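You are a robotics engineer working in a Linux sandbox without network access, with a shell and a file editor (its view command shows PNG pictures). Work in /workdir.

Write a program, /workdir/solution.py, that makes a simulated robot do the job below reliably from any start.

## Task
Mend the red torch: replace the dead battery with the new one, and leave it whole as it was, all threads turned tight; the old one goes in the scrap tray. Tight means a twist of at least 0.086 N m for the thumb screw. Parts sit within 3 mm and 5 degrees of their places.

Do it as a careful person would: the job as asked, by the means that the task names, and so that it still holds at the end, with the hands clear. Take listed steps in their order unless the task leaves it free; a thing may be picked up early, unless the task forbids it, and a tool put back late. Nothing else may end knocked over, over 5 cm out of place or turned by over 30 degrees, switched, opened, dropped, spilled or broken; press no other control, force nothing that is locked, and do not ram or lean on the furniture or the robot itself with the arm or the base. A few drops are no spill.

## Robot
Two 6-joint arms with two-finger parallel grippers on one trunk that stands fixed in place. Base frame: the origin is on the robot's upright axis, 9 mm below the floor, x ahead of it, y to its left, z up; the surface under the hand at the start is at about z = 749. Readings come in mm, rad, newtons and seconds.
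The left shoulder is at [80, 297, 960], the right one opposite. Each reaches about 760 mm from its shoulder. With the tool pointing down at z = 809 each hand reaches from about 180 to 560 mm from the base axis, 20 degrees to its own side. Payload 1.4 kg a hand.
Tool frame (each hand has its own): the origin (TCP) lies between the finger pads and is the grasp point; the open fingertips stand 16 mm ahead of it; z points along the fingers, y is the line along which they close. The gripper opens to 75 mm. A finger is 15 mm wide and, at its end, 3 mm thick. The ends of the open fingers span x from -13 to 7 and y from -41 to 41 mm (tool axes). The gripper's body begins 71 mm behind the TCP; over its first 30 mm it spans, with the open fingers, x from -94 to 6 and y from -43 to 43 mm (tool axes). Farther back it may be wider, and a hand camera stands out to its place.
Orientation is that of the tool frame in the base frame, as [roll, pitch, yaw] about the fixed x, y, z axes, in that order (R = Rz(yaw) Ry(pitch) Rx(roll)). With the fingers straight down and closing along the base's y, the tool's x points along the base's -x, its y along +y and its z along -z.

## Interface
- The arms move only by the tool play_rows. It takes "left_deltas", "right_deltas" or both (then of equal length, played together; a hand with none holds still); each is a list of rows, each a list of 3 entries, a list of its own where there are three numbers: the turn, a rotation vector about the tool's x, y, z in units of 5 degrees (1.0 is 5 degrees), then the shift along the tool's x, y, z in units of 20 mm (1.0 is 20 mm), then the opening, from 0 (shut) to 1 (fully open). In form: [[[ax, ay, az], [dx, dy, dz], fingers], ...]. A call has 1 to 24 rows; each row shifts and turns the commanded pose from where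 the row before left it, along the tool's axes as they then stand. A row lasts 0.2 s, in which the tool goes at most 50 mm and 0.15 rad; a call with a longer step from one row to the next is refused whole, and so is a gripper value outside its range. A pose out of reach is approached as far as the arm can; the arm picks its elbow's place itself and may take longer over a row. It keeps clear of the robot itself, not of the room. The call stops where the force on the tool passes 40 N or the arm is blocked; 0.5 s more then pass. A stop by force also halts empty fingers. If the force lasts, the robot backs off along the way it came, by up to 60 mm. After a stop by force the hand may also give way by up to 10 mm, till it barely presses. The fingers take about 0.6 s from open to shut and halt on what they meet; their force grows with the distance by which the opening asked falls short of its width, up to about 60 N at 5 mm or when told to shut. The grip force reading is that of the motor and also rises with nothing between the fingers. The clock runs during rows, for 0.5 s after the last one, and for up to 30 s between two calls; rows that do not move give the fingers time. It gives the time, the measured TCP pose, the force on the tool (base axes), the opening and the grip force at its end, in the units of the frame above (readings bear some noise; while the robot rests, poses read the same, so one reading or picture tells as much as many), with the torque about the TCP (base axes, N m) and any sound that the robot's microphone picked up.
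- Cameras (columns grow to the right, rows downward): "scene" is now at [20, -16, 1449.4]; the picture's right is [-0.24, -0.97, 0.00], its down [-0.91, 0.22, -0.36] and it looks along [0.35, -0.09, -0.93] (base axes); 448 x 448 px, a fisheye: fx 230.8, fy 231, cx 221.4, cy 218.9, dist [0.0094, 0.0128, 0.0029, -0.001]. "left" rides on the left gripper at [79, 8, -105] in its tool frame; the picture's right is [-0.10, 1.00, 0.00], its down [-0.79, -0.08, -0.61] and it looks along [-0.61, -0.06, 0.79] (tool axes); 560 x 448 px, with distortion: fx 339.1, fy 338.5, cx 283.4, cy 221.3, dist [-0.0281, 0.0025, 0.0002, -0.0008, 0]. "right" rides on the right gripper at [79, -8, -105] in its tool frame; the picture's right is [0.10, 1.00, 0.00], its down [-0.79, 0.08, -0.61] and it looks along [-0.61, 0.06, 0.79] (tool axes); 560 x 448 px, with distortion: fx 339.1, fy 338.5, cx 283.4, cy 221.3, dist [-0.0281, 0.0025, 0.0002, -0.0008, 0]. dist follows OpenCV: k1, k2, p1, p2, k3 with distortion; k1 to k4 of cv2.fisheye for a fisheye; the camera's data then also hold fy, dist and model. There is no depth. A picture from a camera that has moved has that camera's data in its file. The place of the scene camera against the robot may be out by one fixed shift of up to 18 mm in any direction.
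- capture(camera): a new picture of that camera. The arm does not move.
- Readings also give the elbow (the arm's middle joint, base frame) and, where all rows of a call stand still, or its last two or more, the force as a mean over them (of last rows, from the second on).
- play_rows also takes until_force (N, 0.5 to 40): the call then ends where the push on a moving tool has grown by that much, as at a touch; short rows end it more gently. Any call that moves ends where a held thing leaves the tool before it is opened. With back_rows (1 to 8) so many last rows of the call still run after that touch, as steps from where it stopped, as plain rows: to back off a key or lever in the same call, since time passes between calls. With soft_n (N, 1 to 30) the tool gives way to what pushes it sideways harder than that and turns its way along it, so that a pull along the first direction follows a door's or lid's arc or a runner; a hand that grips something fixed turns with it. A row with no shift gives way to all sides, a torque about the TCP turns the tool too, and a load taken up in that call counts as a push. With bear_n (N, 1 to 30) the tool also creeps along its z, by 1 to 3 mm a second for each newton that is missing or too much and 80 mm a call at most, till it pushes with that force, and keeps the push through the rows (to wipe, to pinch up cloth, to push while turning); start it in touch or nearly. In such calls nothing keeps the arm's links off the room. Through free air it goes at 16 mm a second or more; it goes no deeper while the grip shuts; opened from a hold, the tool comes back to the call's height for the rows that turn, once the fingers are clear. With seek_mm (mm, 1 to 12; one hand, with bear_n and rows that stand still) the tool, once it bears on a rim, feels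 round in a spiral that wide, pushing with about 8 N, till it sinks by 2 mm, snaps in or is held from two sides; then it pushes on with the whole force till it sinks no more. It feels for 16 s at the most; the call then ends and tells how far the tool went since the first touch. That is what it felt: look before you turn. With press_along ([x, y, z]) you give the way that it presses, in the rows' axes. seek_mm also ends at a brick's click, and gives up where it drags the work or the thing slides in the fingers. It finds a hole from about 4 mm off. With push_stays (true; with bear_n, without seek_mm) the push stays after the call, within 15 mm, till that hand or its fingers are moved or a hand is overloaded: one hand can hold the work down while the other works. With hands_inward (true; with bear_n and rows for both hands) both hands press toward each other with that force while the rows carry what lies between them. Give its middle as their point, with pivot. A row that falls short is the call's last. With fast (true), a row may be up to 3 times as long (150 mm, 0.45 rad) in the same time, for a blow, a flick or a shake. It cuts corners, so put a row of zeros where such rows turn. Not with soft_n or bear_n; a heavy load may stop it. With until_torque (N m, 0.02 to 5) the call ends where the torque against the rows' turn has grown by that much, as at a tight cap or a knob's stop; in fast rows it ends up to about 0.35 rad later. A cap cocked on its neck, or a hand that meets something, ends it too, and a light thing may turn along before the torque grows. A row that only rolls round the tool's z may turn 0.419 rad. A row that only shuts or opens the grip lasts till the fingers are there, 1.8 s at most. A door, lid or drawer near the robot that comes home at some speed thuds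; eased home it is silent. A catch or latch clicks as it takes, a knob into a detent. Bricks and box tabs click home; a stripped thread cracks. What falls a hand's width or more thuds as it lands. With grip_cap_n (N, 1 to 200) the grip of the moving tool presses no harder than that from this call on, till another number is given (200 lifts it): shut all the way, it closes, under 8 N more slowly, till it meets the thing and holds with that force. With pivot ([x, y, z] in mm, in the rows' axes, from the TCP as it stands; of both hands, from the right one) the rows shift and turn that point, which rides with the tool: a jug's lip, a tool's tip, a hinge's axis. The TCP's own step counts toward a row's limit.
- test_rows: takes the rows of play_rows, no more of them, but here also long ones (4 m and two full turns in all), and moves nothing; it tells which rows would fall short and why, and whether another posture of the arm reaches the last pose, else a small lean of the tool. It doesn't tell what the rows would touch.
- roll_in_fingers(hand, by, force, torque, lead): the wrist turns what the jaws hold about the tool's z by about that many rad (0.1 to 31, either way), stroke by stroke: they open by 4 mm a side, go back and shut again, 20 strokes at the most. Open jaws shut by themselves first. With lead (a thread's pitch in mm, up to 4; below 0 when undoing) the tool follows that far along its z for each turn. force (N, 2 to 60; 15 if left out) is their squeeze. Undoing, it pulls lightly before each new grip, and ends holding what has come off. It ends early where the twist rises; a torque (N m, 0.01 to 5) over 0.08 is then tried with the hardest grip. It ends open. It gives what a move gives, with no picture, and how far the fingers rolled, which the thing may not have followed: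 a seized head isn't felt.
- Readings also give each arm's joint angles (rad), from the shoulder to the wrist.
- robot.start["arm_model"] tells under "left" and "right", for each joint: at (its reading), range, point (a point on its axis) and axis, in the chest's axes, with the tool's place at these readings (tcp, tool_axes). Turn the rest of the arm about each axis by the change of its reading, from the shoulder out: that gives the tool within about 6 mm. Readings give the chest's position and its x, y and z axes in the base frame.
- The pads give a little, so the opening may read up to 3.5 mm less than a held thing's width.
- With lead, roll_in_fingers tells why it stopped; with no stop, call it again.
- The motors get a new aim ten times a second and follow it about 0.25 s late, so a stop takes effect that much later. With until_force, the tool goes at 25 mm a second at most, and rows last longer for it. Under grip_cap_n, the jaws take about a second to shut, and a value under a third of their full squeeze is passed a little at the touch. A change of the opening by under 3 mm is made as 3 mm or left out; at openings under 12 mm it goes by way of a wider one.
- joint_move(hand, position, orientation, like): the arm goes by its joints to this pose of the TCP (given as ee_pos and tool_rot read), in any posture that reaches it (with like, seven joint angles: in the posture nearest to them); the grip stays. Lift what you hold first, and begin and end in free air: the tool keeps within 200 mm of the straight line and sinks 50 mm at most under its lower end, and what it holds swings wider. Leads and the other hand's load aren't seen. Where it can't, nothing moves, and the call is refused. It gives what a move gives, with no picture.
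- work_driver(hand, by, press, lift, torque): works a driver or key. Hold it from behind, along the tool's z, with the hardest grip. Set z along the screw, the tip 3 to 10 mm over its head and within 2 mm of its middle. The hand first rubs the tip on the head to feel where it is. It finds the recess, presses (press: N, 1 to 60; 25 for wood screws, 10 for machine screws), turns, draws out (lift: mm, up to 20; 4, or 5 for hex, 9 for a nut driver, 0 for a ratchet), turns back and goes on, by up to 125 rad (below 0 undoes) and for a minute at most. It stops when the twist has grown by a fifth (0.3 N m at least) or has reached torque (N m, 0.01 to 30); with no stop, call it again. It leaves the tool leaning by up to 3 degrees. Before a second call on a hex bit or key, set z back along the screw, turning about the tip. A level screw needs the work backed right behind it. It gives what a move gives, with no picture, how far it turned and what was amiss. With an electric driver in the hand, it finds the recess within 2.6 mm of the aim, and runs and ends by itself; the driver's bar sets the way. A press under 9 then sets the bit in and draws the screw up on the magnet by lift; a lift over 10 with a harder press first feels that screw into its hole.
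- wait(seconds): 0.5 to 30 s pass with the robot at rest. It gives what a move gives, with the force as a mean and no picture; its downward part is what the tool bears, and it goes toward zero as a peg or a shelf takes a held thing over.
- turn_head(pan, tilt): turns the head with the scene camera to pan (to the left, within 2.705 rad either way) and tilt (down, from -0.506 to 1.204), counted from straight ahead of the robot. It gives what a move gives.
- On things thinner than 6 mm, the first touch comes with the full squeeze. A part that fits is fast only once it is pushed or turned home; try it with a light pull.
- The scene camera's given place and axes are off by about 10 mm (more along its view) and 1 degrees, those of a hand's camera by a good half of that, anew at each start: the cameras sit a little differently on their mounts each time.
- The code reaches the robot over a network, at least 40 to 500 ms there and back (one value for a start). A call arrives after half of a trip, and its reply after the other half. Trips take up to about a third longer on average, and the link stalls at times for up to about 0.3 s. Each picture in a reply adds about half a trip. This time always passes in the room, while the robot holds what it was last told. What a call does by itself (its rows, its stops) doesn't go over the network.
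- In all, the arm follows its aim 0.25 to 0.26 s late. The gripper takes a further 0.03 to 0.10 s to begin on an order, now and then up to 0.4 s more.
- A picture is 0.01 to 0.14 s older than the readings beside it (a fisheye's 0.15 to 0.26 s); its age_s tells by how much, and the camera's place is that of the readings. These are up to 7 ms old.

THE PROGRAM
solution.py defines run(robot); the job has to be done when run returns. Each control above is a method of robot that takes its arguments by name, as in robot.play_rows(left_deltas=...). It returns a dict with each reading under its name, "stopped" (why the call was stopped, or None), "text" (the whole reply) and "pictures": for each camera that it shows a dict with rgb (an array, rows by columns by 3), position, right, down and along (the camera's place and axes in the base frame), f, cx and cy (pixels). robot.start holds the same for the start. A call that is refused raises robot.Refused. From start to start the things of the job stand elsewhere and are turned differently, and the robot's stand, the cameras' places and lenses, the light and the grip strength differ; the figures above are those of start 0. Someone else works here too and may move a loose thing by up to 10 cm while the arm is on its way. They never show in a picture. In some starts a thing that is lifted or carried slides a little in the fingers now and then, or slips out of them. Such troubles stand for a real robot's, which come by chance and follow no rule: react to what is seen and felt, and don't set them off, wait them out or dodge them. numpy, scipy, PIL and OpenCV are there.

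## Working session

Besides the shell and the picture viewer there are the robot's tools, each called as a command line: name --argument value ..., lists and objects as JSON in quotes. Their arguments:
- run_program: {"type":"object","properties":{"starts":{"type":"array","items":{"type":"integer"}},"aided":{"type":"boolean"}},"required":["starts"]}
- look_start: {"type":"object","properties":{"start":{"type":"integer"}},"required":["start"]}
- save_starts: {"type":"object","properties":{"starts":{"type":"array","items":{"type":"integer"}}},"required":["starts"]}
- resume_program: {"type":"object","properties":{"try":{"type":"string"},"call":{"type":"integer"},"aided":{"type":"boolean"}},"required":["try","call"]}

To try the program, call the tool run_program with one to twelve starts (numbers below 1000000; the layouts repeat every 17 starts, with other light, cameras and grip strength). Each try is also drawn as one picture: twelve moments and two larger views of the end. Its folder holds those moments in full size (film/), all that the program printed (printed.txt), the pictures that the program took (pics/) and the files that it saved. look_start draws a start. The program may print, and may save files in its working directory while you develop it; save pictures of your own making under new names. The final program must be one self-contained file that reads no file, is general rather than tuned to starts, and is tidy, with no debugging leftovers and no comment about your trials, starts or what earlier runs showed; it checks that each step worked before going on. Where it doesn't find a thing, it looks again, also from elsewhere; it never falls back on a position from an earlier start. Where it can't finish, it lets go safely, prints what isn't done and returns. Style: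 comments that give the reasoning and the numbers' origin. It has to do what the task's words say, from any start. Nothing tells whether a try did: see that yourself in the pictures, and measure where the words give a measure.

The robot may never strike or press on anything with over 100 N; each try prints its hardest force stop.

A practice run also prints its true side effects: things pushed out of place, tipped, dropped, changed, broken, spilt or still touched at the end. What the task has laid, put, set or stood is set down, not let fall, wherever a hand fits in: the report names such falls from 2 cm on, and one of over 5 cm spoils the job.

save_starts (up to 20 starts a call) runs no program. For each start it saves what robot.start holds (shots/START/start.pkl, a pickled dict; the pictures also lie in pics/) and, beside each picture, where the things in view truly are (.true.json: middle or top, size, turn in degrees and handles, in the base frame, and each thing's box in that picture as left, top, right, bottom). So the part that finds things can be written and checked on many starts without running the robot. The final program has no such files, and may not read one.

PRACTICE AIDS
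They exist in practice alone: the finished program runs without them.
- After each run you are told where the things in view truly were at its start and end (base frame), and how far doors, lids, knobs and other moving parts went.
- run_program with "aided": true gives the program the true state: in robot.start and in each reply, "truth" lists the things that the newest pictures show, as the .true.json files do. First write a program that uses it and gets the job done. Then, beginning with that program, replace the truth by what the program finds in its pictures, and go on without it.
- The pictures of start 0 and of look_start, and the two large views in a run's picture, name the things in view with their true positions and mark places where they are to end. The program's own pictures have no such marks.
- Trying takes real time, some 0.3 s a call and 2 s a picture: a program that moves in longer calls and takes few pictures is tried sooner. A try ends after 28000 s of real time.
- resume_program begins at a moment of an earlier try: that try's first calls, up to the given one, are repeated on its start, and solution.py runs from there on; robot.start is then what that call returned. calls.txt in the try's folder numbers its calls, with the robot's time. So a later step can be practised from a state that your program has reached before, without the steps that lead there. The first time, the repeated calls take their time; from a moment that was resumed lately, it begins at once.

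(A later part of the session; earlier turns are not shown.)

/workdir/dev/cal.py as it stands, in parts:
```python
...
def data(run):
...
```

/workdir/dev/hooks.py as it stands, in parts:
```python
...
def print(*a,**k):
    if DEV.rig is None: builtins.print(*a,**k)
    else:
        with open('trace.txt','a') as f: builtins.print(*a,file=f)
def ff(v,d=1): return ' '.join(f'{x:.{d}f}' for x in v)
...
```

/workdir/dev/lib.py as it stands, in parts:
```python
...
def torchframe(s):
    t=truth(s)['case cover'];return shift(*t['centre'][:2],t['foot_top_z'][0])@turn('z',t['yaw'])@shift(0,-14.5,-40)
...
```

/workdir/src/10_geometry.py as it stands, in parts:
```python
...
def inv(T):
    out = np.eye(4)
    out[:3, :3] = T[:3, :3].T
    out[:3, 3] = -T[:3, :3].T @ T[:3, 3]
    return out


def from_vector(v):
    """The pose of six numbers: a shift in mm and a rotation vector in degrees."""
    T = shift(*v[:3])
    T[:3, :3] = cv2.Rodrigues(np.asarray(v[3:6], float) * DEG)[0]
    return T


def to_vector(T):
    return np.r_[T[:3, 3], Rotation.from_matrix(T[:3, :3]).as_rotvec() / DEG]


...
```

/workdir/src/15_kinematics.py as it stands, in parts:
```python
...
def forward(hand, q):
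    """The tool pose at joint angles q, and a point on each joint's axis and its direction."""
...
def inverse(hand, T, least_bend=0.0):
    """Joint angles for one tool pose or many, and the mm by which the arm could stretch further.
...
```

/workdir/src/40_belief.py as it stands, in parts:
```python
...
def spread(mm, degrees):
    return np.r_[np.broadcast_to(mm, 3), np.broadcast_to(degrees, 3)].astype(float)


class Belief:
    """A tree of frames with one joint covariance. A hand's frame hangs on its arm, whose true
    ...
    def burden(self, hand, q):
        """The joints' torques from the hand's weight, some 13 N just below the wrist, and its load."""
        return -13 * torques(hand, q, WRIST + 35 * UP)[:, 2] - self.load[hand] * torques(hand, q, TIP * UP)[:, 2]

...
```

```bash
cd /workdir && cat src/60_planning.py src/70_handling.py src/80_screws.py src/85_opening.py
```

```text
# ---------------------------------------------------------------------------------------------
# Planning which hand takes a part how, and where it puts it
# ---------------------------------------------------------------------------------------------

class Move(NamedTuple):
    arm: Arm
    reach: np.ndarray  # the tool in the part's frame before the jaws shut
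    grasp: np.ndarray  # and once they have turned the part square to them
    goal: np.ndarray


def grasp_pose(part, yaw, pitch, offset=0, skew=0, roll=0):
    x, z = part.grip
    z = max(z, 1.5 + 5.8 * np.sin(pitch * DEG))  # a leaning fingertip has one corner lower
    # A leaning pad trails behind its tip, so the tip goes that much further.
    ahead = min(part.shape.points[:, 2].max() - z, 20) / 2 * np.tan(pitch * DEG) - offset
    return (shift(x, 0, z) @ turn("z", yaw) @ shift(ahead) @ turn("x", roll) @ pointing(skew, pitch)
            @ shift(0, 0, -TIP))


def free_places(rig, name, kept):
    """Poses on the bare bench where a part has room all round, and what each costs."""
    belief = rig.belief
    x, y, yaw = (a.ravel() for a in np.meshgrid(np.arange(-380, 260, 20), np.arange(-270, 80, 20), np.arange(0, 360, 30)))
    poses = np.array([turn("z", a) for a in yaw])
    poses[:, 0, 3], poses[:, 1, 3] = x, y
    skin = belief.skin(name, name)
    skin = skin[np.unique(np.floor(skin[:, :2] / 12), axis=0, return_index=True)[1]]
    taken = np.vstack([apply(inv(T), shape.skin) for shape, T in Space(belief, [name]).things] + kept)
    room = rig.bench.clearance(skin @ poses[:, :3, :3].transpose(0, 2, 1) + poses[:, None, :3, 3], taken).min(1)
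    cost = norm(np.c_[x, y] - PARTS[name].parking) / 200 + np.abs(wrap(yaw)) / 360 + ramp(room, 40, 18)
    order = np.argsort(cost)
    order = order[room[order] > 18]
    kept = order[np.unique(np.c_[x // 60, y // 60, yaw][order], axis=0, return_index=True)[1]]
    return poses[kept], cost[kept]


def plan(rig, name, goals=None, care=1):
    """The cheapest chain of moves that takes a part to one of the goals, or with none given to a
    free place. Where one grasp can't serve both ends, the part is set down on the way and taken
    anew. 'care' weighs how much an upright, central grasp matters at the goal."""
    belief, part = rig.belief, PARTS[name]
    here, seated = belief.pose(name), belief.parent[name] == "body"
    free, free_cost = free_places(rig, name, rig.bench.kept if goals is None else [])
    places = free if goals is None else np.concatenate([free, goals])

    # Columns are grasps. Rows are places, the first of them being the ways to reach for the part.
    styles = list(itertools.product((0, 180), range(0, 57, 4), part.offsets[:1 if seated else None]))
    askew = [(0, 0)] if seated else list(itertools.product(range(-30, 31, 10), (0, -10, 10)))
    reaches = np.array([[grasp_pose(part, *style, *way) for style in styles] for way in askew])
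    grasps = reaches[askew.index((0, 0))]
    tools = np.concatenate([here @ reaches, places[:, None] @ grasps])
    row = np.arange(len(tools))
    at_start, given = row < len(askew), row >= len(askew) + len(free)
    at_goal = ~at_start if goals is None else given
    awkward = np.array([pitch / 50 + offset / 30 for _, pitch, offset in styles])
    extra = np.r_[np.abs(askew) @ [1 / 12, 1 / 4], free_cost, np.zeros(given.sum())]
    cost = 0.5 + extra[:, None] + np.select([given, at_start & seated], [care, 8], 1)[:, None] * awkward
    room = np.hstack([arm.room(tools) for arm in rig.arms])
    cost = np.where(room > 0, np.tile(cost, 2) + ramp(room, 10, 0), np.inf)
    # At the torch the left hand comes from behind, where neither reflector nor handle hides its work.
    cost[given & (care > 1) | at_start & seated, len(styles):] += 2.5

    space = Space(belief, [name])
    robot = {arm: [(CHEST, belief.value["cradle"]), (HAND_ROOM, inv(rest_pose(rig.other(arm))))] for arm in rig.arms}

    @functools.lru_cache(maxsize=None)
    def clear(row, column):
        arm = rig.arms[column // len(styles)]
        points = hand_points(arm.hand, wide_open(part))
        X, above_tips = apply(tools[row, column % len(styles)], points), points[:, 2] < 0
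        nested = given[row] or at_start[row] and seated
        return (X[above_tips, 2].min() > 6 and min(shape.gap(apply(T, X)) for shape, T in robot[arm]) > 20
                and space.gap(X[above_tips | (not nested)]) > 4
                and (not at_start[row] or part.shape.gap(apply(inv(here), X)) > 2))

    while True:
        to_go = np.where(at_goal, 0, np.inf)
        for _ in range(4):
            arriving = cost + np.where(at_start, np.inf, to_go)[:, None]
            leaving = cost + arriving.min(0)
            to_go = np.where(at_goal, 0, leaving.min(1))
        first = to_go[at_start].argmin()
        if np.isinf(to_go[first]):
            raise Trouble(f"no hand can take the {name} from where it is to where it has to go")
        chain = []
        while not at_goal[first]:
            column = leaving[first].argmin()
            chain.append((first, column, arriving[:, column].argmin()))
            first = chain[-1][2]
        blocked = [(row, column) for a, column, b in chain for row in (a, b) if not clear(row, column)]
        if not blocked:
            break
        cost[tuple(zip(*blocked))] = np.inf
    dev_say("plan", name, *[(rig.arms[c // len(styles)].hand, styles[c % len(styles)], askew[a] if at_start[a] else '', round(room[a, c]), ff(to_vector(places[b - len(askew)])[[0, 1, 5]], 0)) for a, c, b in chain])  #DEV
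    moves = []
    for a, column, b in chain:
        hand, style = divmod(column, len(styles))
        moves.append(Move(rig.arms[hand], reaches[a, style] if at_start[a] else grasps[style], grasps[style],
                          places[b - len(askew)]))
    return moves


def wide_open(part):
    return min(round(part.width + 32), FULL_OPENING)
# ---------------------------------------------------------------------------------------------
# Taking parts up and setting them down
# ---------------------------------------------------------------------------------------------

def unmoved(arm, name):
    """Looks whether a thing still is where it was. If it isn't, it is searched for."""
    belief = arm.belief
    before, picture = belief.pose(name), see(arm)
    if belief.parent[name] == "body":
        return True
    belief.loosen(name, LYING)
    if belief.fit(picture, [name], 0.55) < 0.55 and not spot(arm.rig, picture, name, belief.shape[name], before):
        find(arm.rig, name, belief.shape[name], before)
        return False
    return norm(to_vector(inv(before) @ belief.pose(name))) < 8


def reach_for(rig, name, goals=None, care=1):
    """Plans a part's way and brings the open jaws round it. Returns the moves."""
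    belief, part = rig.belief, PARTS[name]
    above = part.shape.points[:, 2].max() - part.grip[1] + 6
    for _ in range(6):
        moves = plan(rig, name, goals, care)
        arm, reach = moves[0][:2]
        go(arm, raised(belief.pose(name) @ reach, above + 28), wide_open(part))
        if unmoved(arm, name):
            arm.move(raised(belief.pose(name) @ reach, above))
            if unmoved(arm, name):
                arm.settle(raised(belief.pose(name) @ reach, above), 2)
                arm.settle(belief.pose(name) @ reach, 1)
                return moves
    raise Trouble(f"the {name} doesn't stay where it is seen")


def holding(arm):
    return abs(arm.opening - PARTS[arm.held].width) < 3


def take_hold(move, name, squeeze=None):
    """Shuts the jaws, which centre the part between them and turn it square."""
    arm, belief, part = move.arm, move.arm.belief, PARTS[name]
    arm.grip(0, squeeze or part.squeeze)
    if abs(arm.opening - part.width) > 3:
        arm.grip(wide_open(part))
        raise Trouble(f"the jaws didn't get hold of the {name}")
    x, _, z = (belief.pose(name, arm.hand) @ move.reach)[:3, 3]
    belief.put(name, shift(x, 0, z) @ inv(move.grasp), spread([1.5, 0.2, 1], [0.3, 1, 0.3]), arm.hand)
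    arm.held, belief.load[arm.hand] = name, part.weight


def watch(arm):
    """Looks at the torch and at how the held part sits in the fingers, where it may have slid."""
    belief, name = arm.belief, arm.held
    if holding(arm):
        picture = see(arm)
        for slide in (0.4, 4, 10):
            belief.loosen(name, slide * spread([1, 0, 1], [0, 1.5, 0]))
            if belief.fit(picture, [name], 0.55) >= 0.55:
                return
    raise Trouble(f"the {name} has slipped")


def let_go(arm, onto, sigma):
    """Opens the jaws with no strain left in the arm, so that the hand doesn't jump."""
    belief, name = arm.belief, arm.held
    belief.load[arm.hand] = 0.0
    arm.press(arm.pose, 0 * UP, 12)
    belief.attach(name, onto, sigma)
    arm.held = None
    arm.grip(min(arm.opening + 14, FULL_OPENING))
    arm.move(raised(arm.pose, 45))


def set_down(arm, goal):
    belief, name = arm.belief, arm.held
    go(arm, raised(goal, 42) @ inv(belief.value[name]))
    watch(arm)
    T = goal @ inv(belief.value[name])
    arm.move(raised(T, 12), 15)
    belief.load[arm.hand] = 0.0
    arm.press(raised(T, -2), -1.0 * UP)
    if arm.pose[2, 3] > T[2, 3] + 6:
        raise Trouble(f"something is in the way under the {name}")
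    let_go(arm, "cradle", LYING + spread(1, 1))
    if not unmoved(arm, name):
        print(f"The {name} has shifted since it was set down.")
# ---------------------------------------------------------------------------------------------
# The thumb screws. They stay in their holes in the cover, which later guides them back.
# ---------------------------------------------------------------------------------------------

class Knob:
    """Turns a thumb screw with the fingertips, in strokes as long as the wrist allows."""

    PITCH = 0.7  # M4

    def __init__(self, rig, name):
        self.belief, self.name = rig.belief, name
        choices = []
        for arm, self.lean in itertools.product(rig.arms, (0, 8, 16, 24)):
            yaws = bearing(self.belief.pose(name)[:3, 3] - arm.shoulder) + np.arange(-130, 131, 2.0)
            barred = np.flatnonzero(np.r_[True, arm.room(np.array([self.tool(yaw) for yaw in yaws])) < 4, True])
            k = np.diff(barred).argmax()
            yaws = yaws[barred[k]:barred[k + 1] - 1]
            choices.append((2 * len(yaws) - self.lean - 25 * (arm is rig.right), arm, self.lean, yaws))
        _, self.arm, self.lean, yaws = max(choices, key=lambda choice: choice[0])
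        if len(yaws) < 25:
            raise Trouble(f"no hand can turn the {name}")
        self.low, self.high = yaws[[0, -1]]
        self.turns = (self.high - self.low) / 360
        dev_say(name, self.arm.hand, self.lean, self.low, self.high)  #DEV

    def tool(self, yaw, height=0.0):
        """The pads, 4 mm from their ends, on the middle of the head. A lean brings the wrist, which
        stands beside the fingers' line, over the screw and so saves reach."""
        head = apply(self.belief.pose(self.name, "body"), (41 + height) * UP)
        return self.belief.pose("body") @ shift(*head) @ pointing(yaw, self.lean) @ shift(1, 0, 4 - TIP)

    def look(self):
        """Returns how far the screw stands above its seat."""
        jolted(self.belief)
        self.belief.loosen(self.name, spread([0.1, 0.1, 1.5], 0.1))
        see(self.arm)
        return (self.belief.pose(self.name, "body") - SCREWS[self.name])[2, 3]

    def approach(self, yaw):
        go(self.arm, self.tool(yaw, 35), 40)
        self.look()
        self.arm.settle(self.tool(yaw), 1.5)

    def stroke(self, start, end, squeeze):
        """Grips, turns, opens and goes back, all in one call."""
        yaws = np.linspace(start, end, int(abs(end - start) / 23.5) + 2)
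        there = [self.arm.aim(self.tool(yaw, (yaw - start) / 360 * self.PITCH)) for yaw in yaws]
        self.arm.play([(there[0], 30)] + [(T, 0) for T in there] + [(T, 30) for T in there[::-1]],
                      fast=True, grip_cap_n=squeeze)

    def is_free(self, yaw):
        """Pulls on the screw with some 2 N, which is too little to lift the torch."""
        arm = self.arm
        arm.settle(self.tool(yaw), 1)
        arm.grip(0, 15)
        start = arm.pose
        arm.press(start, 2.2 * UP)
        rise = (arm.pose - start)[2, 3]
        dev_say("rise", rise)  #DEV
        arm.press(start, 0 * UP)
        arm.grip(30)
        return rise > 3.2


def undo_screw(rig, name):
    knob = Knob(rig, name)
    knob.approach(knob.low)
    for k in range(1, int(14 / knob.turns)):
        knob.stroke(knob.low, knob.high, 60 if k % 12 == 1 else 20)
        if k % 3 == 0:
            knob.look()
            dev_say(k, knob.belief.pose(name, "body")[2, 3] + 4.7);dev_true("screw")  #DEV
        if k * knob.turns > 6.4 and knob.is_free(knob.low):  # six turns of the thread are in the body
            return
    raise Trouble(f"the {name} doesn't come free")
# ---------------------------------------------------------------------------------------------
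# Taking the torch apart
# ---------------------------------------------------------------------------------------------

def remove_cover(rig):
    """Lifting the cover prises the clip off the body's half of the handle; it stays on the cover's."""
    move = reach_for(rig, "cover")[0]
    arm = move.arm
    take_hold(move, "cover")
    arm.press(raised(arm.pose, 50), 0 * UP, 4)
    dev_true("body", "cover", "clip")  #DEV
    jolted(rig.belief)
    watch(arm)
    dev_true("body", "cover", "clip")  #DEV
    set_down(arm, move.goal)


def remove_lamp(rig):
    move = reach_for(rig, "lamp")[0]
    arm = move.arm
    take_hold(move, "lamp")
    arm.press(raised(arm.pose, 25), 0 * UP, 4)
    jolted(rig.belief)
    watch(arm)
    dev_true("body", "lamp")  #DEV
    set_down(arm, move.goal)


def remove_keeper(rig):
    """The keeper's peg holds more than the torch weighs, so it is rocked off like a tooth while
    the fingertips press on the battery."""
    belief = rig.belief
    move = reach_for(rig, "keeper")[0]
    arm = move.arm
    T = raised(belief.pose("keeper") @ move.grasp, -2.5)
    arm.press(T, -8 * UP, jaws=27)
    take_hold(move, "keeper", 200)
    pivot = belief.pose("body") @ PARTS["keeper"].seat
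    heard = len(rig.sounds)
    for angle in (5, 9, -6, 14):
        arm.press(pivot @ turn("y", -angle) @ inv(pivot) @ T, -8 * UP)
        if "pop" in " ".join(rig.sounds[heard:]):
            break
    arm.press(T, 0 * UP)
    arm.press(raised(T, 25), 0 * UP, 4)
    jolted(belief)
    watch(arm)
    dev_true("body", "keeper")  #DEV
    set_down(arm, move.goal)


def hold_down(arm):
    """Presses the body into its cradle with the shut fingertips, beside the other hand."""
    belief, other = arm.belief, arm.rig.other(arm)
    body, space, points = belief.pose("body"), Space(belief, []), hand_points(arm.hand, 0)
    other_hand = gripper(other.hand, round(other.opening), False)

    def merit(T):
        X = apply(T, points)
        apart = min(other_hand.gap(apply(inv(raised(other.pose, h)), X)) for h in (0, 20, 40))
        return min(arm.room(T), apart, 3 * space.gap(X[points[:, 2] < -10]), 18)

    places = [apply(body, p) for p in ((22, -17, 14), (-88, -7, 14))]  # on the bulkhead, on the pillar
    T = max((shift(*p) @ pointing(bearing(p - arm.shoulder) + swing, 58) @ turn("z", roll) @ shift(0, 0, -TIP)
             for p in places for swing in (0, 15, -15, 30, -30, 45, -45) for roll in (90, -90)), key=merit)
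    dev_say("hold", merit(T), T)  #DEV
    if merit(T) < 5:
        raise Trouble("there is no room to hold the torch down")
    away = raised(T @ shift(0, 0, -70), 40)
    arm.travel(away, 0)
    see(arm)
    arm.move(raised(T, 14))
    see(arm)
    arm.settle(raised(T, 8), 1.5)
    arm.press(T, -12 * UP)
    return T, away


def remove_battery(rig, goals):
    belief = rig.belief
    move = reach_for(rig, "dead battery", goals)[0]
    arm, helper = move.arm, rig.other(move.arm)
    take_hold(move, "dead battery")
    held, away = hold_down(helper)
    T = arm.pose
    for h in (10, 20, 30, 45):
        arm.press(raised(T, h), 0 * UP, 4)
    helper.press(raised(held, 12), 0 * UP, 15)
    helper.move(away)
    jolted(belief)
    watch(arm)
    dev_true("body", "dead")  #DEV
    set_down(arm, move.goal)
```

```bash
cd /workdir && cat dev/build.py dev/hooks.py dev/lib.py dev/cal.py dev/x_open.py dev/x_cal.py dev/pics.py
```

```text
"""build.py final | build.py script.py [run call]"""
import sys,glob,pickle,base64,re
parts=[open(f).read().rstrip('\n')+'\n' for f in sorted(glob.glob('/workdir/src/*.py'))]
s='\n\n'.join(parts)
if sys.argv[1]=='final':
    s=''.join(l for l in s.splitlines(True) if not l.rstrip().endswith('#DEV'))
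else:
    s+='\n'+open('/workdir/dev/hooks.py').read()
    r=None
    if len(sys.argv)>2:
        d=glob.glob(f'/workdir/runs/{sys.argv[2]}*')[0];n=int(sys.argv[3]);r=(n,base64.b64encode(pickle.load(open(d+'/snaps.pkl','rb'))[n]).decode())
    s+=f'RESUME={r!r}\n'+open(sys.argv[1]).read()
open('/workdir/solution.py','w').write(s)
compile(s,'solution.py','exec')
# development hooks
import pickle, os, base64, zlib, traceback, time
np.set_printoptions(precision=2, suppress=True, linewidth=200)
class DEV:
    log=[]; n=0; verbose=True; truth={}; snaps={}; draw=True; out='.'; t0=time.time(); torch=None; rig=None
import builtins
def print(*a,**k):
    if DEV.rig is None: builtins.print(*a,**k)
    else:
        with open('trace.txt','a') as f: builtins.print(*a,file=f)
def ff(v,d=1): return ' '.join(f'{x:.{d}f}' for x in v)
def dev_truth(reply):
    for t in reply.get('truth') or []:
        if 'centre' in t: DEV.truth[t['name']]=t
    if DEV.torch is None and 'case cover' in DEV.truth:
        t=DEV.truth['case cover'];DEV.torch=shift(*t['centre'][:2],t['foot_top_z'][0])@turn('z',t['yaw'])@shift(0,-14.5,-40)
def dev_state(b):
    d=dict(b.__dict__);d['shape']={n:[k for k,v in globals().items() if v is s][0] for n,s in b.shape.items()}
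    return pickle.dumps(d)
def dev_restore(b,blob):
    d=pickle.loads(blob);d['shape']={n:globals()[k] for n,k in d['shape'].items()};b.__dict__.update(d)
def dev_call(rig,control,k,o):
    DEV.n+=1;dev_truth(o);o=dict(o);o['n']=DEV.n
    o['pictures']={c:{a:(None if a=='rgb' else v) for a,v in p.items()}|{'key':p['rgb'][200,200:208].tobytes()} for c,p in (o.get('pictures') or {}).items()}
    if control=='capture': o['belief']=zlib.compress(dev_state(rig.belief))
    else: o['arms']={a.hand:(a.command,a.lag,a.pose) for a in rig.arms}
    DEV.log.append((control,k,o))
    if control=='capture' or not DEV.verbose: return
    for h in [h for h in SIDE if h+'_deltas' in k or k.get('hand')==h] or ['left']:
        a=getattr(rig,h);T=a.pose;R=a.base[:3,:3];r=rig.readings
        e=Rotation.from_matrix((T@turn('y',180))[:3,:3]).as_euler('ZYX',degrees=True)*[1,-1,1]
        extra={a:b for a,b in o.items() if not a.startswith(('left','right','chest','head','clock','text','pictures','truth','stopped in','stops so','arms')) and b is not None and a!='n'}
        opt=' '.join(f'{a}={b}' for a,b in k.items() if not a.endswith('deltas') and a!='hand')
        print(f"{DEV.n} t{r['clock']:.0f} {h[0].upper()}{len(k.get(h+'_deltas',[])) or control} {opt} tip[{ff(apply(T,TIP*UP))}] r[{ff(e)}] push[{ff(a.push)}] Mz{r[h+'_moment'][2]} o{r[h+'_opening']} g{r[h+'_grip_force']:.0f}",extra or '')
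def dev_spot(name,L):
    if DEV.verbose: print('   spot',name,'; '.join(f'{s:.2f} [{ff(T[:3,3],0)} {yaw_of(T):.0f}]' for s,T in L[:3]))
def dev_fit(b,pic,names,m,d,share,enough):
    found,poses,z=m.found,m.poses,m.z
    if m.count<8:
        if DEV.verbose: print("   fit: not in view",names[0])
        return
    if DEV.verbose: print(f"   fit {DEV.n}{pic.camera[0]} {share:.2f}{'' if share>=enough else ' NO'} z{norm(z):.1f}",'; '.join(f"{n} {e.agreement(T):.2f}/{len(e)}"+(f" [{ff(x)}]" if i==0 else '') for i,(n,e,T,x) in enumerate(zip(names,found,poses,d.reshape(-1,6)))))
    if not DEV.draw: return
    s=2
    if not hasattr(pic,'im'): pic.im=cv2.resize(np.clip(255*(np.maximum(pic.rgb[...,::-1],0)/255.)**.8,0,255).astype(np.uint8),None,fx=s,fy=s,interpolation=cv2.INTER_CUBIC);pic.n=DEV.n
    for E,T in zip(found,poses):
        if not len(E): continue
        r,t,_=E.residuals(T,2.);u=(pic.project(apply(T,E.points))+.5)*s-.5
        for a,m,c in zip(u,r,t):
            cv2.circle(pic.im,tuple(np.rint(a*16).astype(int)),16,(255,0,255) if share<enough else (0,255,0) if abs(m)<.6 and c>.12 else (0,255,255) if abs(m)<1.2 and c>.12 else (255,128,0),-1,cv2.LINE_AA,4)
    cv2.imwrite(f'{DEV.out}/fit_{pic.n:04d}.jpg',pic.im[::-1,::-1],[cv2.IMWRITE_JPEG_QUALITY,80])
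def dev_save():
    pickle.dump(DEV.log,open('log.pkl','wb'));pickle.dump(DEV.snaps,open('snaps.pkl','wb'))
def dev_snap(tag=''):
    rig=DEV.rig
    if rig is None: return
    print('== SNAP',DEV.n,tag,f'({time.time()-DEV.t0:.0f} s)')
    if DEV.n in DEV.snaps: return
    DEV.snaps[DEV.n]=zlib.compress(pickle.dumps((dev_state(rig.belief),{h:{k:v for k,v in getattr(rig,h).__dict__.items() if k not in('rig','belief')} for h in SIDE},rig.readings|{'pictures':{}},DEV.torch,rig.bench.__dict__)))
def dev_resume(rig,resume):
    st,arms,readings,DEV.torch,rig.bench.__dict__=pickle.loads(zlib.decompress(base64.b64decode(resume[1])));DEV.n=resume[0]
    dev_restore(rig.belief,st)
    for h in SIDE: getattr(rig,h).__dict__.update(arms[h])
def dev_say(*a): print('   >',*[ff(x) if isinstance(x,np.ndarray) and x.ndim==1 else ff(to_vector(x)) if isinstance(x,np.ndarray) else round(float(x),2) if isinstance(x,(float,np.floating)) else x for x in a])
def dev_true(*names):
    if DEV.rig is None: return
    for t in DEV.rig.readings.get('truth') or []:
        if 'centre' in t and any(n in t['name'] for n in names):
            T=inv(DEV.torch)@shift(*t['centre']);print('    true',t['name'],ff(T[:3,3]),'yaw',round(wrap(t.get('yaw',0)-yaw_of(DEV.torch))),'tilt',t.get('tilt'),ff(np.array(t.get('foot_top_z',[0,0]))-DEV.torch[2,3],0))
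def run(robot):
    rig=DEV.rig=Rig(robot);DEV.log.append(('start',{},dict(robot.start)))
    try:
        if RESUME: dev_resume(rig,RESUME)
        dev_truth(robot.start)
        main(rig,rig.belief,rig.left,rig.right)
    except Exception as e: builtins.print("FAILED",repr(e));print(traceback.format_exc()[-900:])
    finally: dev_snap('end');dev_save()
"""development: the program's own code, and the pictures of a run with the belief at that time"""
import sys,glob,json,pickle,zlib,cv2,numpy as np
for f in sorted(glob.glob('/workdir/src/*.py')): exec(compile(open(f).read(),f,'exec'))
exec(open('/workdir/dev/hooks.py').read());DEV.draw=False;DEV.out='/tmp'
def rundir(run):
    r,_,s=run.partition('_');return sorted(glob.glob(f'/workdir/runs/{r}_start{s or "*"}'))[0]
class V: pass
def views(run,ns=None):
    out=[];d0=rundir(run);L=[(k,o) for n,k,o in pickle.load(open(d0+'/log.pkl','rb')) if n=='capture']
    files={}
    if not os.path.exists(d0+'/keys.pkl'):
        for f in glob.glob(d0+'/pics/*.png'): files[cv2.imread(f)[200,200:208,::-1].tobytes()]=f
        try: pickle.dump(files,open(d0+'/keys.pkl','wb'))
        except Exception: pass
    else: files=pickle.load(open(d0+'/keys.pkl','rb'))
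    for k,o in L:
        if ns is None or o['n'] in ns:
            v=V();v.h=k['camera'];d=dict(o['pictures'][v.h]);d['rgb']=cv2.imread(files[d['key']])[...,::-1]
            v.pic=Picture(d,v.h);v.raw=d['rgb'];v.i=o['n'];v.run=run;v.truth=o.get('truth')
            v.b=Belief();dev_restore(v.b,zlib.decompress(o['belief']));out.append(v)
    return out
def truth(s):
    T={}
    for c in ('scene','left','right'):
        for t in json.load(open(f'/workdir/shots/{s}/pics/000_{c}.true.json'))['things']:
            if 'centre' in t: T[t['name']]=t
    return T
def torchframe(s):
    t=truth(s)['case cover'];return shift(*t['centre'][:2],t['foot_top_z'][0])@turn('z',t['yaw'])@shift(0,-14.5,-40)
BAT=[(267,1,-66),(221,39,-113),(196,71,39),(97,123,-6),(213,32,98),(248,114,179),(163,147,-16),(222,-7,-36),(-1,133,39),(248,20,131),(232,173,-61),(173,90,110),(218,79,148),(220,128,46),(254,42,-172),(223,-13,-17),(144,142,159)]
def fake(s):
    r=V();r.start=pickle.load(open(f'/workdir/shots/{s}/start.pkl','rb'));rig=Rig(r);b=rig.belief;T=torchframe(s);t=truth(s)['scrap tray']
    add(b,'cradle',CRADLE,T,LYING,None);add(b,'body',BODY,shift(0,0,SPLIT),LYING)
    for n in list(PARTS)[:4]: add(b,n,PARTS[n].shape,PARTS[n].seat,LYING,'body')
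    add(b,'clip',CLIP,CLIP_SEAT,LYING,'cover')
    for n in SCREWS: add(b,n,SCREW,SCREWS[n],LYING,'cover')
    add(b,'tray',TRAY,inv(T)@shift(*t['centre'][:2],T[2,3])@turn('z',t['yaw']),LYING)
    add(b,'new battery',BATTERY,shift(*BAT[s][:2])@turn('z',BAT[s][2]),LYING)
    g=rig.bench.grid;rig.bench.votes=1.*((g[...,1]>-235)&(g[...,0]>-340)&~((abs(g[...,0]+209)<45)&(abs(g[...,1]-95)<20)))
    return rig
def loadsnap(run,n):
    d=rundir(run);r=V();blob=pickle.load(open(d+'/snaps.pkl','rb'))[n];r.start=pickle.loads(zlib.decompress(blob))[2];rig=Rig(r);dev_resume(rig,(n,base64.b64encode(blob)));return rig
from lib import *
from scipy.optimize import least_squares
DEV.verbose=False
def data(run):
    f=f'/tmp/cal_{run}.pkl'
    if os.path.exists(f): return pickle.load(open(f,'rb'))
    D=[];L=pickle.load(open(rundir(run)+'/log.pkl','rb'))
    for v in views(run):
        b=v.b
        if 'body' not in b.value: continue
        C=b.pose(v.pic.camera);others=[s for s in b.scene(C,list(b.shape))]
        m=Match(v.pic,[WHOLE_TORCH],[inv(C)],np.diag(spread(10,2)),others)
        if m.share>.6: D.append((v.i,v.h,b.read[v.h],m.poses[0],np.diag(1/spread(10,2))@m.information@np.diag(1/spread(10,2)),b.value[v.pic.camera]))
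    pickle.dump(D,open(f,'wb'));return D
def fitmodel(D,h,torch,feats,show=False):
    D=[d for d in D if d[1]==h];b=Belief();Q=np.array([inverse(h,d[2])[0] for d in D]);B=np.array([b.burden(h,q) for q in Q]);F=feats(Q,B);W=[np.linalg.cholesky(np.linalg.inv(np.linalg.inv(d[4])+np.diag(spread(.2,.05)**2))).T for d in D]
    def errs(p):
        dq=sum(f*p[12+6*k:18+6*k] for k,f in enumerate(F))
        return np.array([to_vector(inv(torch)@from_vector(p[:6])@forward(h,q+e)[0]@d[5]@from_vector(p[6:12])@d[3]) for q,e,d in zip(Q,dq,D)])
    sig=np.r_[spread(6,.3),spread(1.5,.5),np.full(6*len(F),2.)]
    r=least_squares(lambda p:np.r_[np.concatenate([w@e for w,e in zip(W,errs(p))]),p/sig],np.zeros(len(sig)));e=errs(r.x)
    print(h,len(D),'rms',ff(np.sqrt((e**2).mean(0)),2),'cam',ff(r.x[6:12]),*['| '+ff(r.x[12+6*k:18+6*k]) for k in range(len(F))])
    if show:
        for d,q,bb,x in sorted(zip(D,Q,B,e),key=lambda t:t[2][show]): print(d[0],ff(q,0),'|',ff(bb[3:],2),'|',ff(x))
if __name__=='__main__':
  for run in sys.argv[1:]:
    D=data(run);T=torchframe(int(run.split('_')[1])%17);print(run)
    for h in SIDE:
        fitmodel(D,h,T,lambda Q,B:[1+0*Q,B]);fitmodel(D,h,T,lambda Q,B:[1+0*Q,B,np.tanh(B/.1)]);fitmodel(D,h,T,lambda Q,B:[1+0*Q,B,(Q-Q.mean(0))/50])
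def main(rig,b,L,R):
    survey(rig)
    find(rig,'tray',TRAY,shift(190,-60,0));dev_true('tray');dev_say(b.pose('tray'))
    find(rig,'new battery',BATTERY,shift(170,60,0));dev_true('new');dev_say(b.pose('new battery'));dev_snap('surveyed')
    tray=[b.pose('tray')@shift(0,0,4)@turn('z',a) for a in (0,180)];seat=[b.pose('body')@BATTERY_SEAT]
    rig.bench.kept=[apply(m.goal,BATTERY.skin) for m in plan(rig,'dead battery',tray)+plan(rig,'new battery',seat,8)]
    for n in SCREWS: undo_screw(rig,n);dev_snap(n)
    remove_cover(rig);dev_snap('cover');remove_lamp(rig);dev_snap('lamp');remove_keeper(rig);dev_snap('keeper');remove_battery(rig,tray);dev_snap('battery')
    while norm(b.pose('dead battery','tray')[:2,3])>25:
        m=reach_for(rig,'dead battery',tray)[0];take_hold(m,'dead battery');set_down(m.arm,m.goal);dev_true('dead')
    dev_snap('scrapped')
    while len(plan(rig,'new battery',seat,8))>1:
        m=reach_for(rig,'new battery',seat,8)
        if len(m)==1: break
        m=m[0];take_hold(m,'new battery');set_down(m.arm,m.goal);dev_true('new')
def main(rig,b,L,R):
    Belief.PLAY=spread(6,1.5)
    try: survey(rig)
    except Trouble: pass
    rnd=np.random.default_rng(1);DEV.draw=False
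    for arm,N in ((L,36),(R,14)):
        k=0
        while k<N:
            p=np.array([rnd.uniform(-90,50),rnd.uniform(-40,40),40]);yaw=bearing(p-arm.shoulder)+rnd.uniform(-100,100)
            T=pointing(yaw,rnd.choice([0,0,10,30]),rnd.choice([0,0,0,-3,3,-15,15]))
            T=shift(*(p-apply(T@camera_mount(arm.hand),rnd.uniform(190,280)*unit(np.array([0,-.25,1])))))@T
            if T[2,3]<135 or arm.room(T)<5: continue
            k+=1;go(arm,T);arm.play([(arm.command,75)]);see(arm)
"""pics.py run n1 n2 ... [-s scale] [-c cols] [--crop x0 y0 x1 y1 (upright picture)] [-f]"""
from lib import *
import argparse
a=argparse.ArgumentParser();a.add_argument('run');a.add_argument('ns',nargs='*',type=int);a.add_argument('-c',type=int,default=2);a.add_argument('-s',type=float,default=1);a.add_argument('--crop',type=int,nargs=4);a.add_argument('-g',type=float,default=.8);a.add_argument('-f',action='store_true')
a=a.parse_args();d=rundir(a.run);L=[]
for v in views(a.run,a.ns or None):
    n=v.i;im=(255*(v.raw[::-1,::-1,::-1]/255.)**a.g).astype('u1');k=1
    if a.f and glob.glob(f'{d}/fit_{n:04d}.jpg'): im=cv2.imread(f'{d}/fit_{n:04d}.jpg');k=2
    if a.crop: im=im[k*a.crop[1]:k*a.crop[3],k*a.crop[0]:k*a.crop[2]]
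    im=cv2.resize(im,None,fx=a.s/k,fy=a.s/k,interpolation=cv2.INTER_CUBIC if a.s>k else cv2.INTER_AREA);cv2.putText(im,f'{n}{v.h[0]}',(3,14),0,.5,(0,255,255),1);L.append(im)
a.c=min(a.c,len(L))
while len(L)%a.c: L.append(L[0]*0)
cv2.imwrite('/workdir/dev/m.png',np.vstack([np.hstack(L[i:i+a.c]) for i in range(0,len(L),a.c)]))
```

```bash
cd /workdir/dev && cat > cal2.py <<'EOF'
from cal import *
def fm(D,h,torch,mode,show=False):
    D=[d for d in D if d[1]==h];b=Belief();Q=np.array([inverse(h,d[2])[0] for d in D]);B=np.array([b.burden(h,q) for q in Q]);W=[np.linalg.cholesky(np.linalg.inv(np.linalg.inv(d[4])+np.diag(spread(.2,.05)**2))).T for d in D]
    names=['base','cam','off','sag','gain','tool','sgn']
    S=dict(base=spread(6,.3),cam=spread(1.5,.5),off=np.full(6,5.),sag=np.array([1e-4,.3,.3,2,2,1e-4]),gain=np.full(6,1e-4),tool=np.full(6,1e-4),sgn=np.full(6,1e-4));S.update(mode)
    sig=np.concatenate([S[n] for n in names]);act=sig>1e-3
    def P(x):
        p=np.zeros(len(sig));p[act]=x;return dict(zip(names,p.reshape(-1,6)))
    def errs(x):
        p=P(x);dq=p['off']+p['sag']*B+p['gain']*(Q-Q.mean(0))/100+p['sgn']*np.tanh(B/.1)
        return np.array([to_vector(inv(torch)@from_vector(p['base'])@forward(h,q+e)[0]@from_vector(p['tool'])@d[5]@from_vector(p['cam'])@d[3]) for q,e,d in zip(Q,dq,D)])
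    r=least_squares(lambda x:np.r_[np.concatenate([w@e for w,e in zip(W,errs(x))]),x/sig[act]],np.zeros(act.sum()),loss='soft_l1');e=errs(r.x);p=P(r.x)
    print(h,len(D),f'cost {r.cost:.0f} rms',ff(np.sqrt((e**2).mean(0)),2),*[f'| {n} '+ff(p[n]) for n in names if (S[n]>1e-3).any()])
    if show:
        for d,q,bb,x in zip(D,Q,B,e): print(d[0],ff(q,0),'|',ff(bb[1:],2),'|',ff(x))
    return Q,B,e
if __name__=='__main__':
  for run in sys.argv[1:]:
    D=data(run);T=torchframe(int(run.split('_')[1])%17);print(run)
    for h in ['left']:
        fm(D,h,T,{});fm(D,h,T,dict(base=spread(40,.3)));fm(D,h,T,dict(base=spread(40,5)));fm(D,h,T,dict(tool=spread(40,5)));fm(D,h,T,dict(gain=np.full(6,5.)))
EOF
time python3 cal2.py 026_2 026_3 026_7
```

```text
026_2
left 40 cost 595 rms 1.96 4.02 0.57 0.22 0.15 0.23 | base 32.3 18.5 -22.3 0.9 -0.4 -0.1 | cam -0.0 -1.8 1.9 -0.2 0.1 0.0 | off -0.2 -0.8 -0.9 9.8 -1.8 1.5 | sag 0.0 0.2 -0.5 1.2 0.2 0.0
left 40 cost 586 rms 1.97 4.02 0.57 0.22 0.15 0.24 | base 32.9 18.7 -23.2 0.9 -0.4 -0.0 | cam 0.0 -1.6 1.7 -0.2 0.1 0.0 | off -0.1 -0.9 -0.9 9.9 -1.8 1.5 | sag 0.0 0.2 -0.6 1.3 0.2 0.0
left 40 cost 583 rms 1.97 4.02 0.57 0.22 0.15 0.24 | base 29.2 19.8 -23.4 0.9 -0.4 -0.7 | cam 0.0 -1.6 1.8 -0.2 0.1 0.0 | off -0.9 -0.9 -0.8 9.9 -1.8 1.5 | sag 0.0 0.2 -0.6 1.3 0.2 0.0
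left 40 cost 593 rms 1.96 3.99 0.58 0.21 0.17 0.24 | base 32.3 18.4 -20.6 0.9 -0.4 -0.1 | cam -0.0 -0.0 -0.0 -0.0 -0.0 -0.0 | off -0.2 -0.7 -1.0 9.7 -1.7 0.8 | sag 0.0 0.2 -0.5 1.3 0.5 0.0 | tool -0.0 -0.4 3.5 -0.1 -0.2 -0.8
left 40 cost 588 rms 1.96 4.01 0.49 0.22 0.19 0.24 | base 30.6 20.4 -15.9 0.9 -0.3 -0.1 | cam 0.0 -2.1 1.9 -0.2 0.1 0.0 | off -0.2 0.4 -1.1 8.5 -1.8 1.6 | sag 0.0 0.1 -0.3 1.7 0.3 0.0 | gain -0.7 -0.5 -0.3 1.1 -0.2 0.0
026_3
left 40 cost 105 rms 0.44 0.57 0.23 0.23 0.11 0.13 | base 7.1 5.3 -2.4 0.3 -0.3 -0.0 | cam 0.1 -0.1 0.8 -0.1 -0.0 -0.0 | off -0.2 -1.5 1.7 -0.5 -1.4 -1.2 | sag 0.0 0.2 -0.2 0.7 0.4 0.0
left 40 cost 104 rms 0.44 0.57 0.23 0.23 0.11 0.13 | base 8.4 5.1 -2.5 0.3 -0.4 -0.0 | cam 0.1 -0.1 0.9 -0.1 -0.0 -0.0 | off -0.2 -1.4 1.7 -0.5 -1.4 -1.2 | sag 0.0 0.2 -0.2 0.7 0.5 0.0
left 40 cost 103 rms 0.44 0.57 0.23 0.23 0.11 0.13 | base 9.1 5.0 -2.4 0.2 -0.5 -0.2 | cam 0.1 -0.2 1.0 -0.1 -0.0 -0.0 | off -0.4 -1.3 1.7 -0.5 -1.4 -1.2 | sag 0.0 0.2 -0.2 0.7 0.6 0.0
left 40 cost 105 rms 0.44 0.57 0.23 0.23 0.11 0.13 | base 7.3 5.2 -2.1 0.3 -0.3 -0.0 | cam 0.0 -0.0 0.0 0.0 -0.0 0.0 | off -0.3 -1.5 1.7 -0.6 -1.4 -0.6 | sag 0.0 0.2 -0.2 0.7 0.5 0.0 | tool -0.7 0.5 0.8 0.0 -0.1 0.6
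left 40 cost 99 rms 0.42 0.58 0.21 0.22 0.10 0.12 | base 3.3 7.2 -2.5 0.4 -0.1 -0.0 | cam 0.1 0.0 0.5 -0.2 -0.0 -0.0 | off -0.2 -1.0 1.0 -0.5 -1.4 -1.2 | sag 0.0 0.1 -0.1 0.6 0.4 0.0 | gain -0.7 0.1 0.0 0.0 -0.1 0.1
026_7
left 40 cost 111 rms 0.72 0.62 0.38 0.25 0.21 0.16 | base 17.1 -4.5 -2.4 0.2 -0.7 -0.1 | cam 0.3 0.2 0.8 -0.1 -0.1 -0.1 | off 0.5 -0.5 1.2 1.0 3.2 -3.6 | sag 0.0 0.1 -0.1 0.5 0.8 0.0
left 40 cost 108 rms 0.72 0.62 0.39 0.26 0.21 0.16 | base 18.0 -5.0 -2.4 0.2 -0.7 -0.0 | cam 0.3 0.2 0.8 -0.1 -0.1 -0.1 | off 0.6 -0.5 1.2 1.0 3.2 -3.6 | sag 0.0 0.1 -0.1 0.5 0.8 0.0
left 40 cost 107 rms 0.72 0.62 0.40 0.26 0.21 0.16 | base 13.8 -4.1 -2.4 0.2 -0.7 -0.9 | cam 0.3 0.2 0.8 -0.1 -0.1 -0.1 | off -0.3 -0.4 1.2 1.0 3.2 -3.6 | sag 0.0 0.1 -0.1 0.5 0.8 0.0
left 40 cost 110 rms 0.73 0.63 0.38 0.25 0.21 0.16 | base 17.2 -4.6 -2.2 0.2 -0.7 -0.1 | cam -0.0 0.0 -0.0 -0.0 -0.0 0.0 | off 0.5 -0.5 1.2 1.0 3.2 -1.8 | sag 0.0 0.1 -0.1 0.6 0.9 0.0 | tool -0.9 1.3 0.5 0.2 -0.1 1.8
left 40 cost 108 rms 0.71 0.62 0.34 0.25 0.22 0.16 | base 16.4 -3.3 -1.4 0.3 -0.6 -0.1 | cam 0.3 0.2 0.6 -0.2 -0.1 -0.1 | off 0.6 0.1 1.1 0.7 3.2 -3.6 | sag 0.0 -0.0 -0.0 0.5 0.6 0.0 | gain -0.2 0.3 -0.3 -0.1 -0.2 0.1
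real	0m45.472s
user	0m45.615s
sys	0m0.052s
```

```bash
cd /workdir/dev && cat > t.py <<'EOF'
from cal2 import *
D=data('026_2');T=torchframe(2)
fm(D,'left',T,dict(base=spread(40,.3)),True)
EOF
python3 t.py; grep -n "" ../runs/026_start2/printed.txt | head -20; ls ../runs/026_start2 | head -20
```

```text
left 40 cost 586 rms 1.97 4.02 0.57 0.22 0.15 0.24 | base 32.9 18.7 -23.2 0.9 -0.4 -0.0 | cam 0.0 -1.6 1.7 -0.2 0.1 0.0 | off -0.1 -0.9 -0.9 9.9 -1.8 1.5 | sag 0.0 0.2 -0.6 1.3 0.2 0.0
1 -36 4 99 77 91 -37 | 3.53 3.28 -0.00 -0.01 0.00 | -0.3 -0.7 0.1 -0.1 -0.1 -0.3
12 38 26 73 75 92 -44 | 4.92 3.43 0.16 -0.01 0.00 | -5.3 -0.3 0.1 -0.1 0.0 0.0
14 37 20 86 67 92 34 | 4.62 3.45 0.17 -0.02 -0.00 | -3.9 -0.4 0.1 -0.1 -0.1 0.0
16 30 54 45 74 91 -1 | 6.22 3.44 0.18 -0.00 0.00 | 4.6 14.0 -1.4 0.3 0.0 0.4
19 26 45 51 71 83 -49 | 6.01 3.58 0.33 0.05 -0.00 | 3.2 10.1 -0.8 0.3 -0.2 0.6
22 23 41 66 61 78 12 | 5.80 3.53 0.26 0.10 -0.00 | 2.4 5.3 0.1 -0.0 0.0 0.2
25 33 13 110 21 103 21 | 4.67 3.90 0.81 -0.09 0.00 | -0.0 -1.0 -0.1 -0.0 0.2 -0.2
28 29 44 52 75 91 48 | 5.86 3.46 0.21 -0.01 -0.00 | 1.3 8.4 -0.9 0.1 0.2 0.4
31 23 29 81 58 76 17 | 5.22 3.54 0.28 0.11 0.00 | -1.6 -1.4 0.7 -0.3 -0.1 0.1
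34 30 -9 136 12 89 21 | 3.41 3.92 0.92 0.00 0.00 | 0.6 -1.7 -1.1 -0.1 0.4 -0.2
37 50 11 112 41 124 100 | 4.12 3.44 0.35 -0.24 -0.00 | 0.3 -0.2 -0.0 0.3 -0.1 -0.1
40 49 26 91 44 119 65 | 5.14 3.66 0.45 -0.21 -0.00 | -1.8 0.3 0.5 -0.0 -0.0 0.0
43 29 34 79 61 92 -64 | 5.31 3.37 0.14 -0.01 0.00 | -0.9 0.4 0.4 -0.1 -0.0 0.1
46 44 9 117 22 109 31 | 4.31 3.78 0.74 -0.13 -0.00 | 0.0 -0.2 -0.2 0.2 0.0 -0.1
49 13 35 80 64 59 -76 | 5.23 3.25 0.03 0.24 -0.00 | 1.9 3.0 -0.1 -0.4 -0.1 0.4
52 32 36 76 60 94 -15 | 5.45 3.45 0.20 -0.03 0.00 | -0.9 -1.2 0.3 -0.0 -0.1 -0.2
55 29 41 66 58 98 45 | 5.89 3.64 0.37 -0.06 -0.00 | 0.4 4.1 -0.4 0.1 0.0 0.1
58 38 42 68 63 92 -56 | 5.72 3.43 0.17 -0.01 0.00 | -0.9 -0.9 0.2 0.5 -0.1 0.1
62 49 26 93 52 125 108 | 4.88 3.36 0.20 -0.26 -0.00 | 0.2 -1.2 0.7 0.2 -0.2 -0.3
66 32 33 78 63 92 -56 | 5.28 3.42 0.16 -0.01 0.00 | -1.9 0.3 0.2 -0.1 -0.0 0.2
69 25 14 110 22 76 -28 | 4.70 3.87 0.79 0.09 -0.00 | 0.1 -1.2 0.0 -0.4 0.2 -0.1
72 50 42 62 77 120 109 | 5.54 3.23 -0.04 -0.23 0.00 | -4.1 -0.9 0.6 0.1 -0.1 -0.3
75 33 44 61 59 96 27 | 6.07 3.67 0.39 -0.04 -0.00 | 0.8 5.1 -0.4 -0.5 -0.0 -0.2
78 36 41 60 69 101 61 | 5.76 3.51 0.23 -0.08 -0.00 | -1.3 1.2 0.6 0.2 0.1 -0.1
81 13 23 95 45 76 -4 | 4.93 3.56 0.40 0.11 -0.00 | 1.0 -0.5 0.6 -0.3 -0.2 -0.0
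84 39 43 60 67 92 -61 | 5.89 3.53 0.25 -0.02 0.00 | 0.1 1.8 -0.2 0.4 -0.2 0.1
87 40 -5 131 17 108 0 | 3.55 3.88 0.84 -0.11 0.00 | 0.5 1.3 0.1 -0.1 0.2 -0.1
90 39 38 71 63 91 -81 | 5.55 3.45 0.19 -0.01 0.00 | -1.3 -1.0 -0.2 -0.1 -0.3 0.3
93 23 33 74 58 85 -41 | 5.51 3.64 0.37 0.04 0.00 | -0.4 0.1 1.2 -0.3 -0.2 -0.0
96 41 28 90 49 105 -23 | 5.11 3.48 0.31 -0.11 0.00 | 0.1 -0.6 0.8 -0.0 -0.2 -0.2
99 39 9 111 37 93 -84 | 4.24 3.68 0.54 -0.02 0.00 | -0.1 0.1 0.3 -0.0 0.0 -0.1
102 28 46 58 68 91 20 | 5.95 3.49 0.21 -0.01 -0.00 | 2.8 8.1 -1.0 0.1 -0.0 0.3
105 27 30 87 56 91 89 | 5.10 3.37 0.18 -0.01 -0.00 | -0.5 -0.7 -0.2 0.0 0.2 0.1
108 33 7 120 17 96 8 | 4.27 3.87 0.84 -0.04 -0.00 | 0.8 -1.4 -0.2 -0.0 0.1 -0.3
111 29 29 78 51 83 59 | 5.47 3.79 0.52 0.05 -0.00 | -3.5 -2.6 0.9 -0.1 0.4 0.0
114 31 43 62 68 92 -57 | 5.78 3.46 0.18 -0.01 0.00 | 1.5 3.8 -0.3 0.1 -0.1 -0.0
117 31 41 60 75 91 89 | 5.64 3.37 0.10 -0.01 -0.00 | 0.2 2.6 -0.2 0.1 -0.1 0.0
120 36 27 92 29 109 33 | 5.45 3.89 0.73 -0.12 -0.00 | -0.5 -0.9 0.3 -0.5 0.2 -0.6
123 30 39 70 63 90 5 | 5.62 3.45 0.19 -0.00 0.00 | -0.3 2.0 -0.3 -0.2 -0.0 0.1
126 21 46 58 73 77 -17 | 5.82 3.36 0.08 0.11 -0.00 | 3.3 8.9 -0.9 0.2 -0.1 0.4
calls.txt
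film
film.png
fit_0000.jpg
fit_0001.jpg
fit_0002.jpg
fit_0005.jpg
fit_0007.jpg
fit_0009.jpg
fit_0012.jpg
fit_0014.jpg
fit_0016.jpg
keys.pkl
log.pkl
pics
printed.txt
snaps.pkl
solution.py
trace.txt
```

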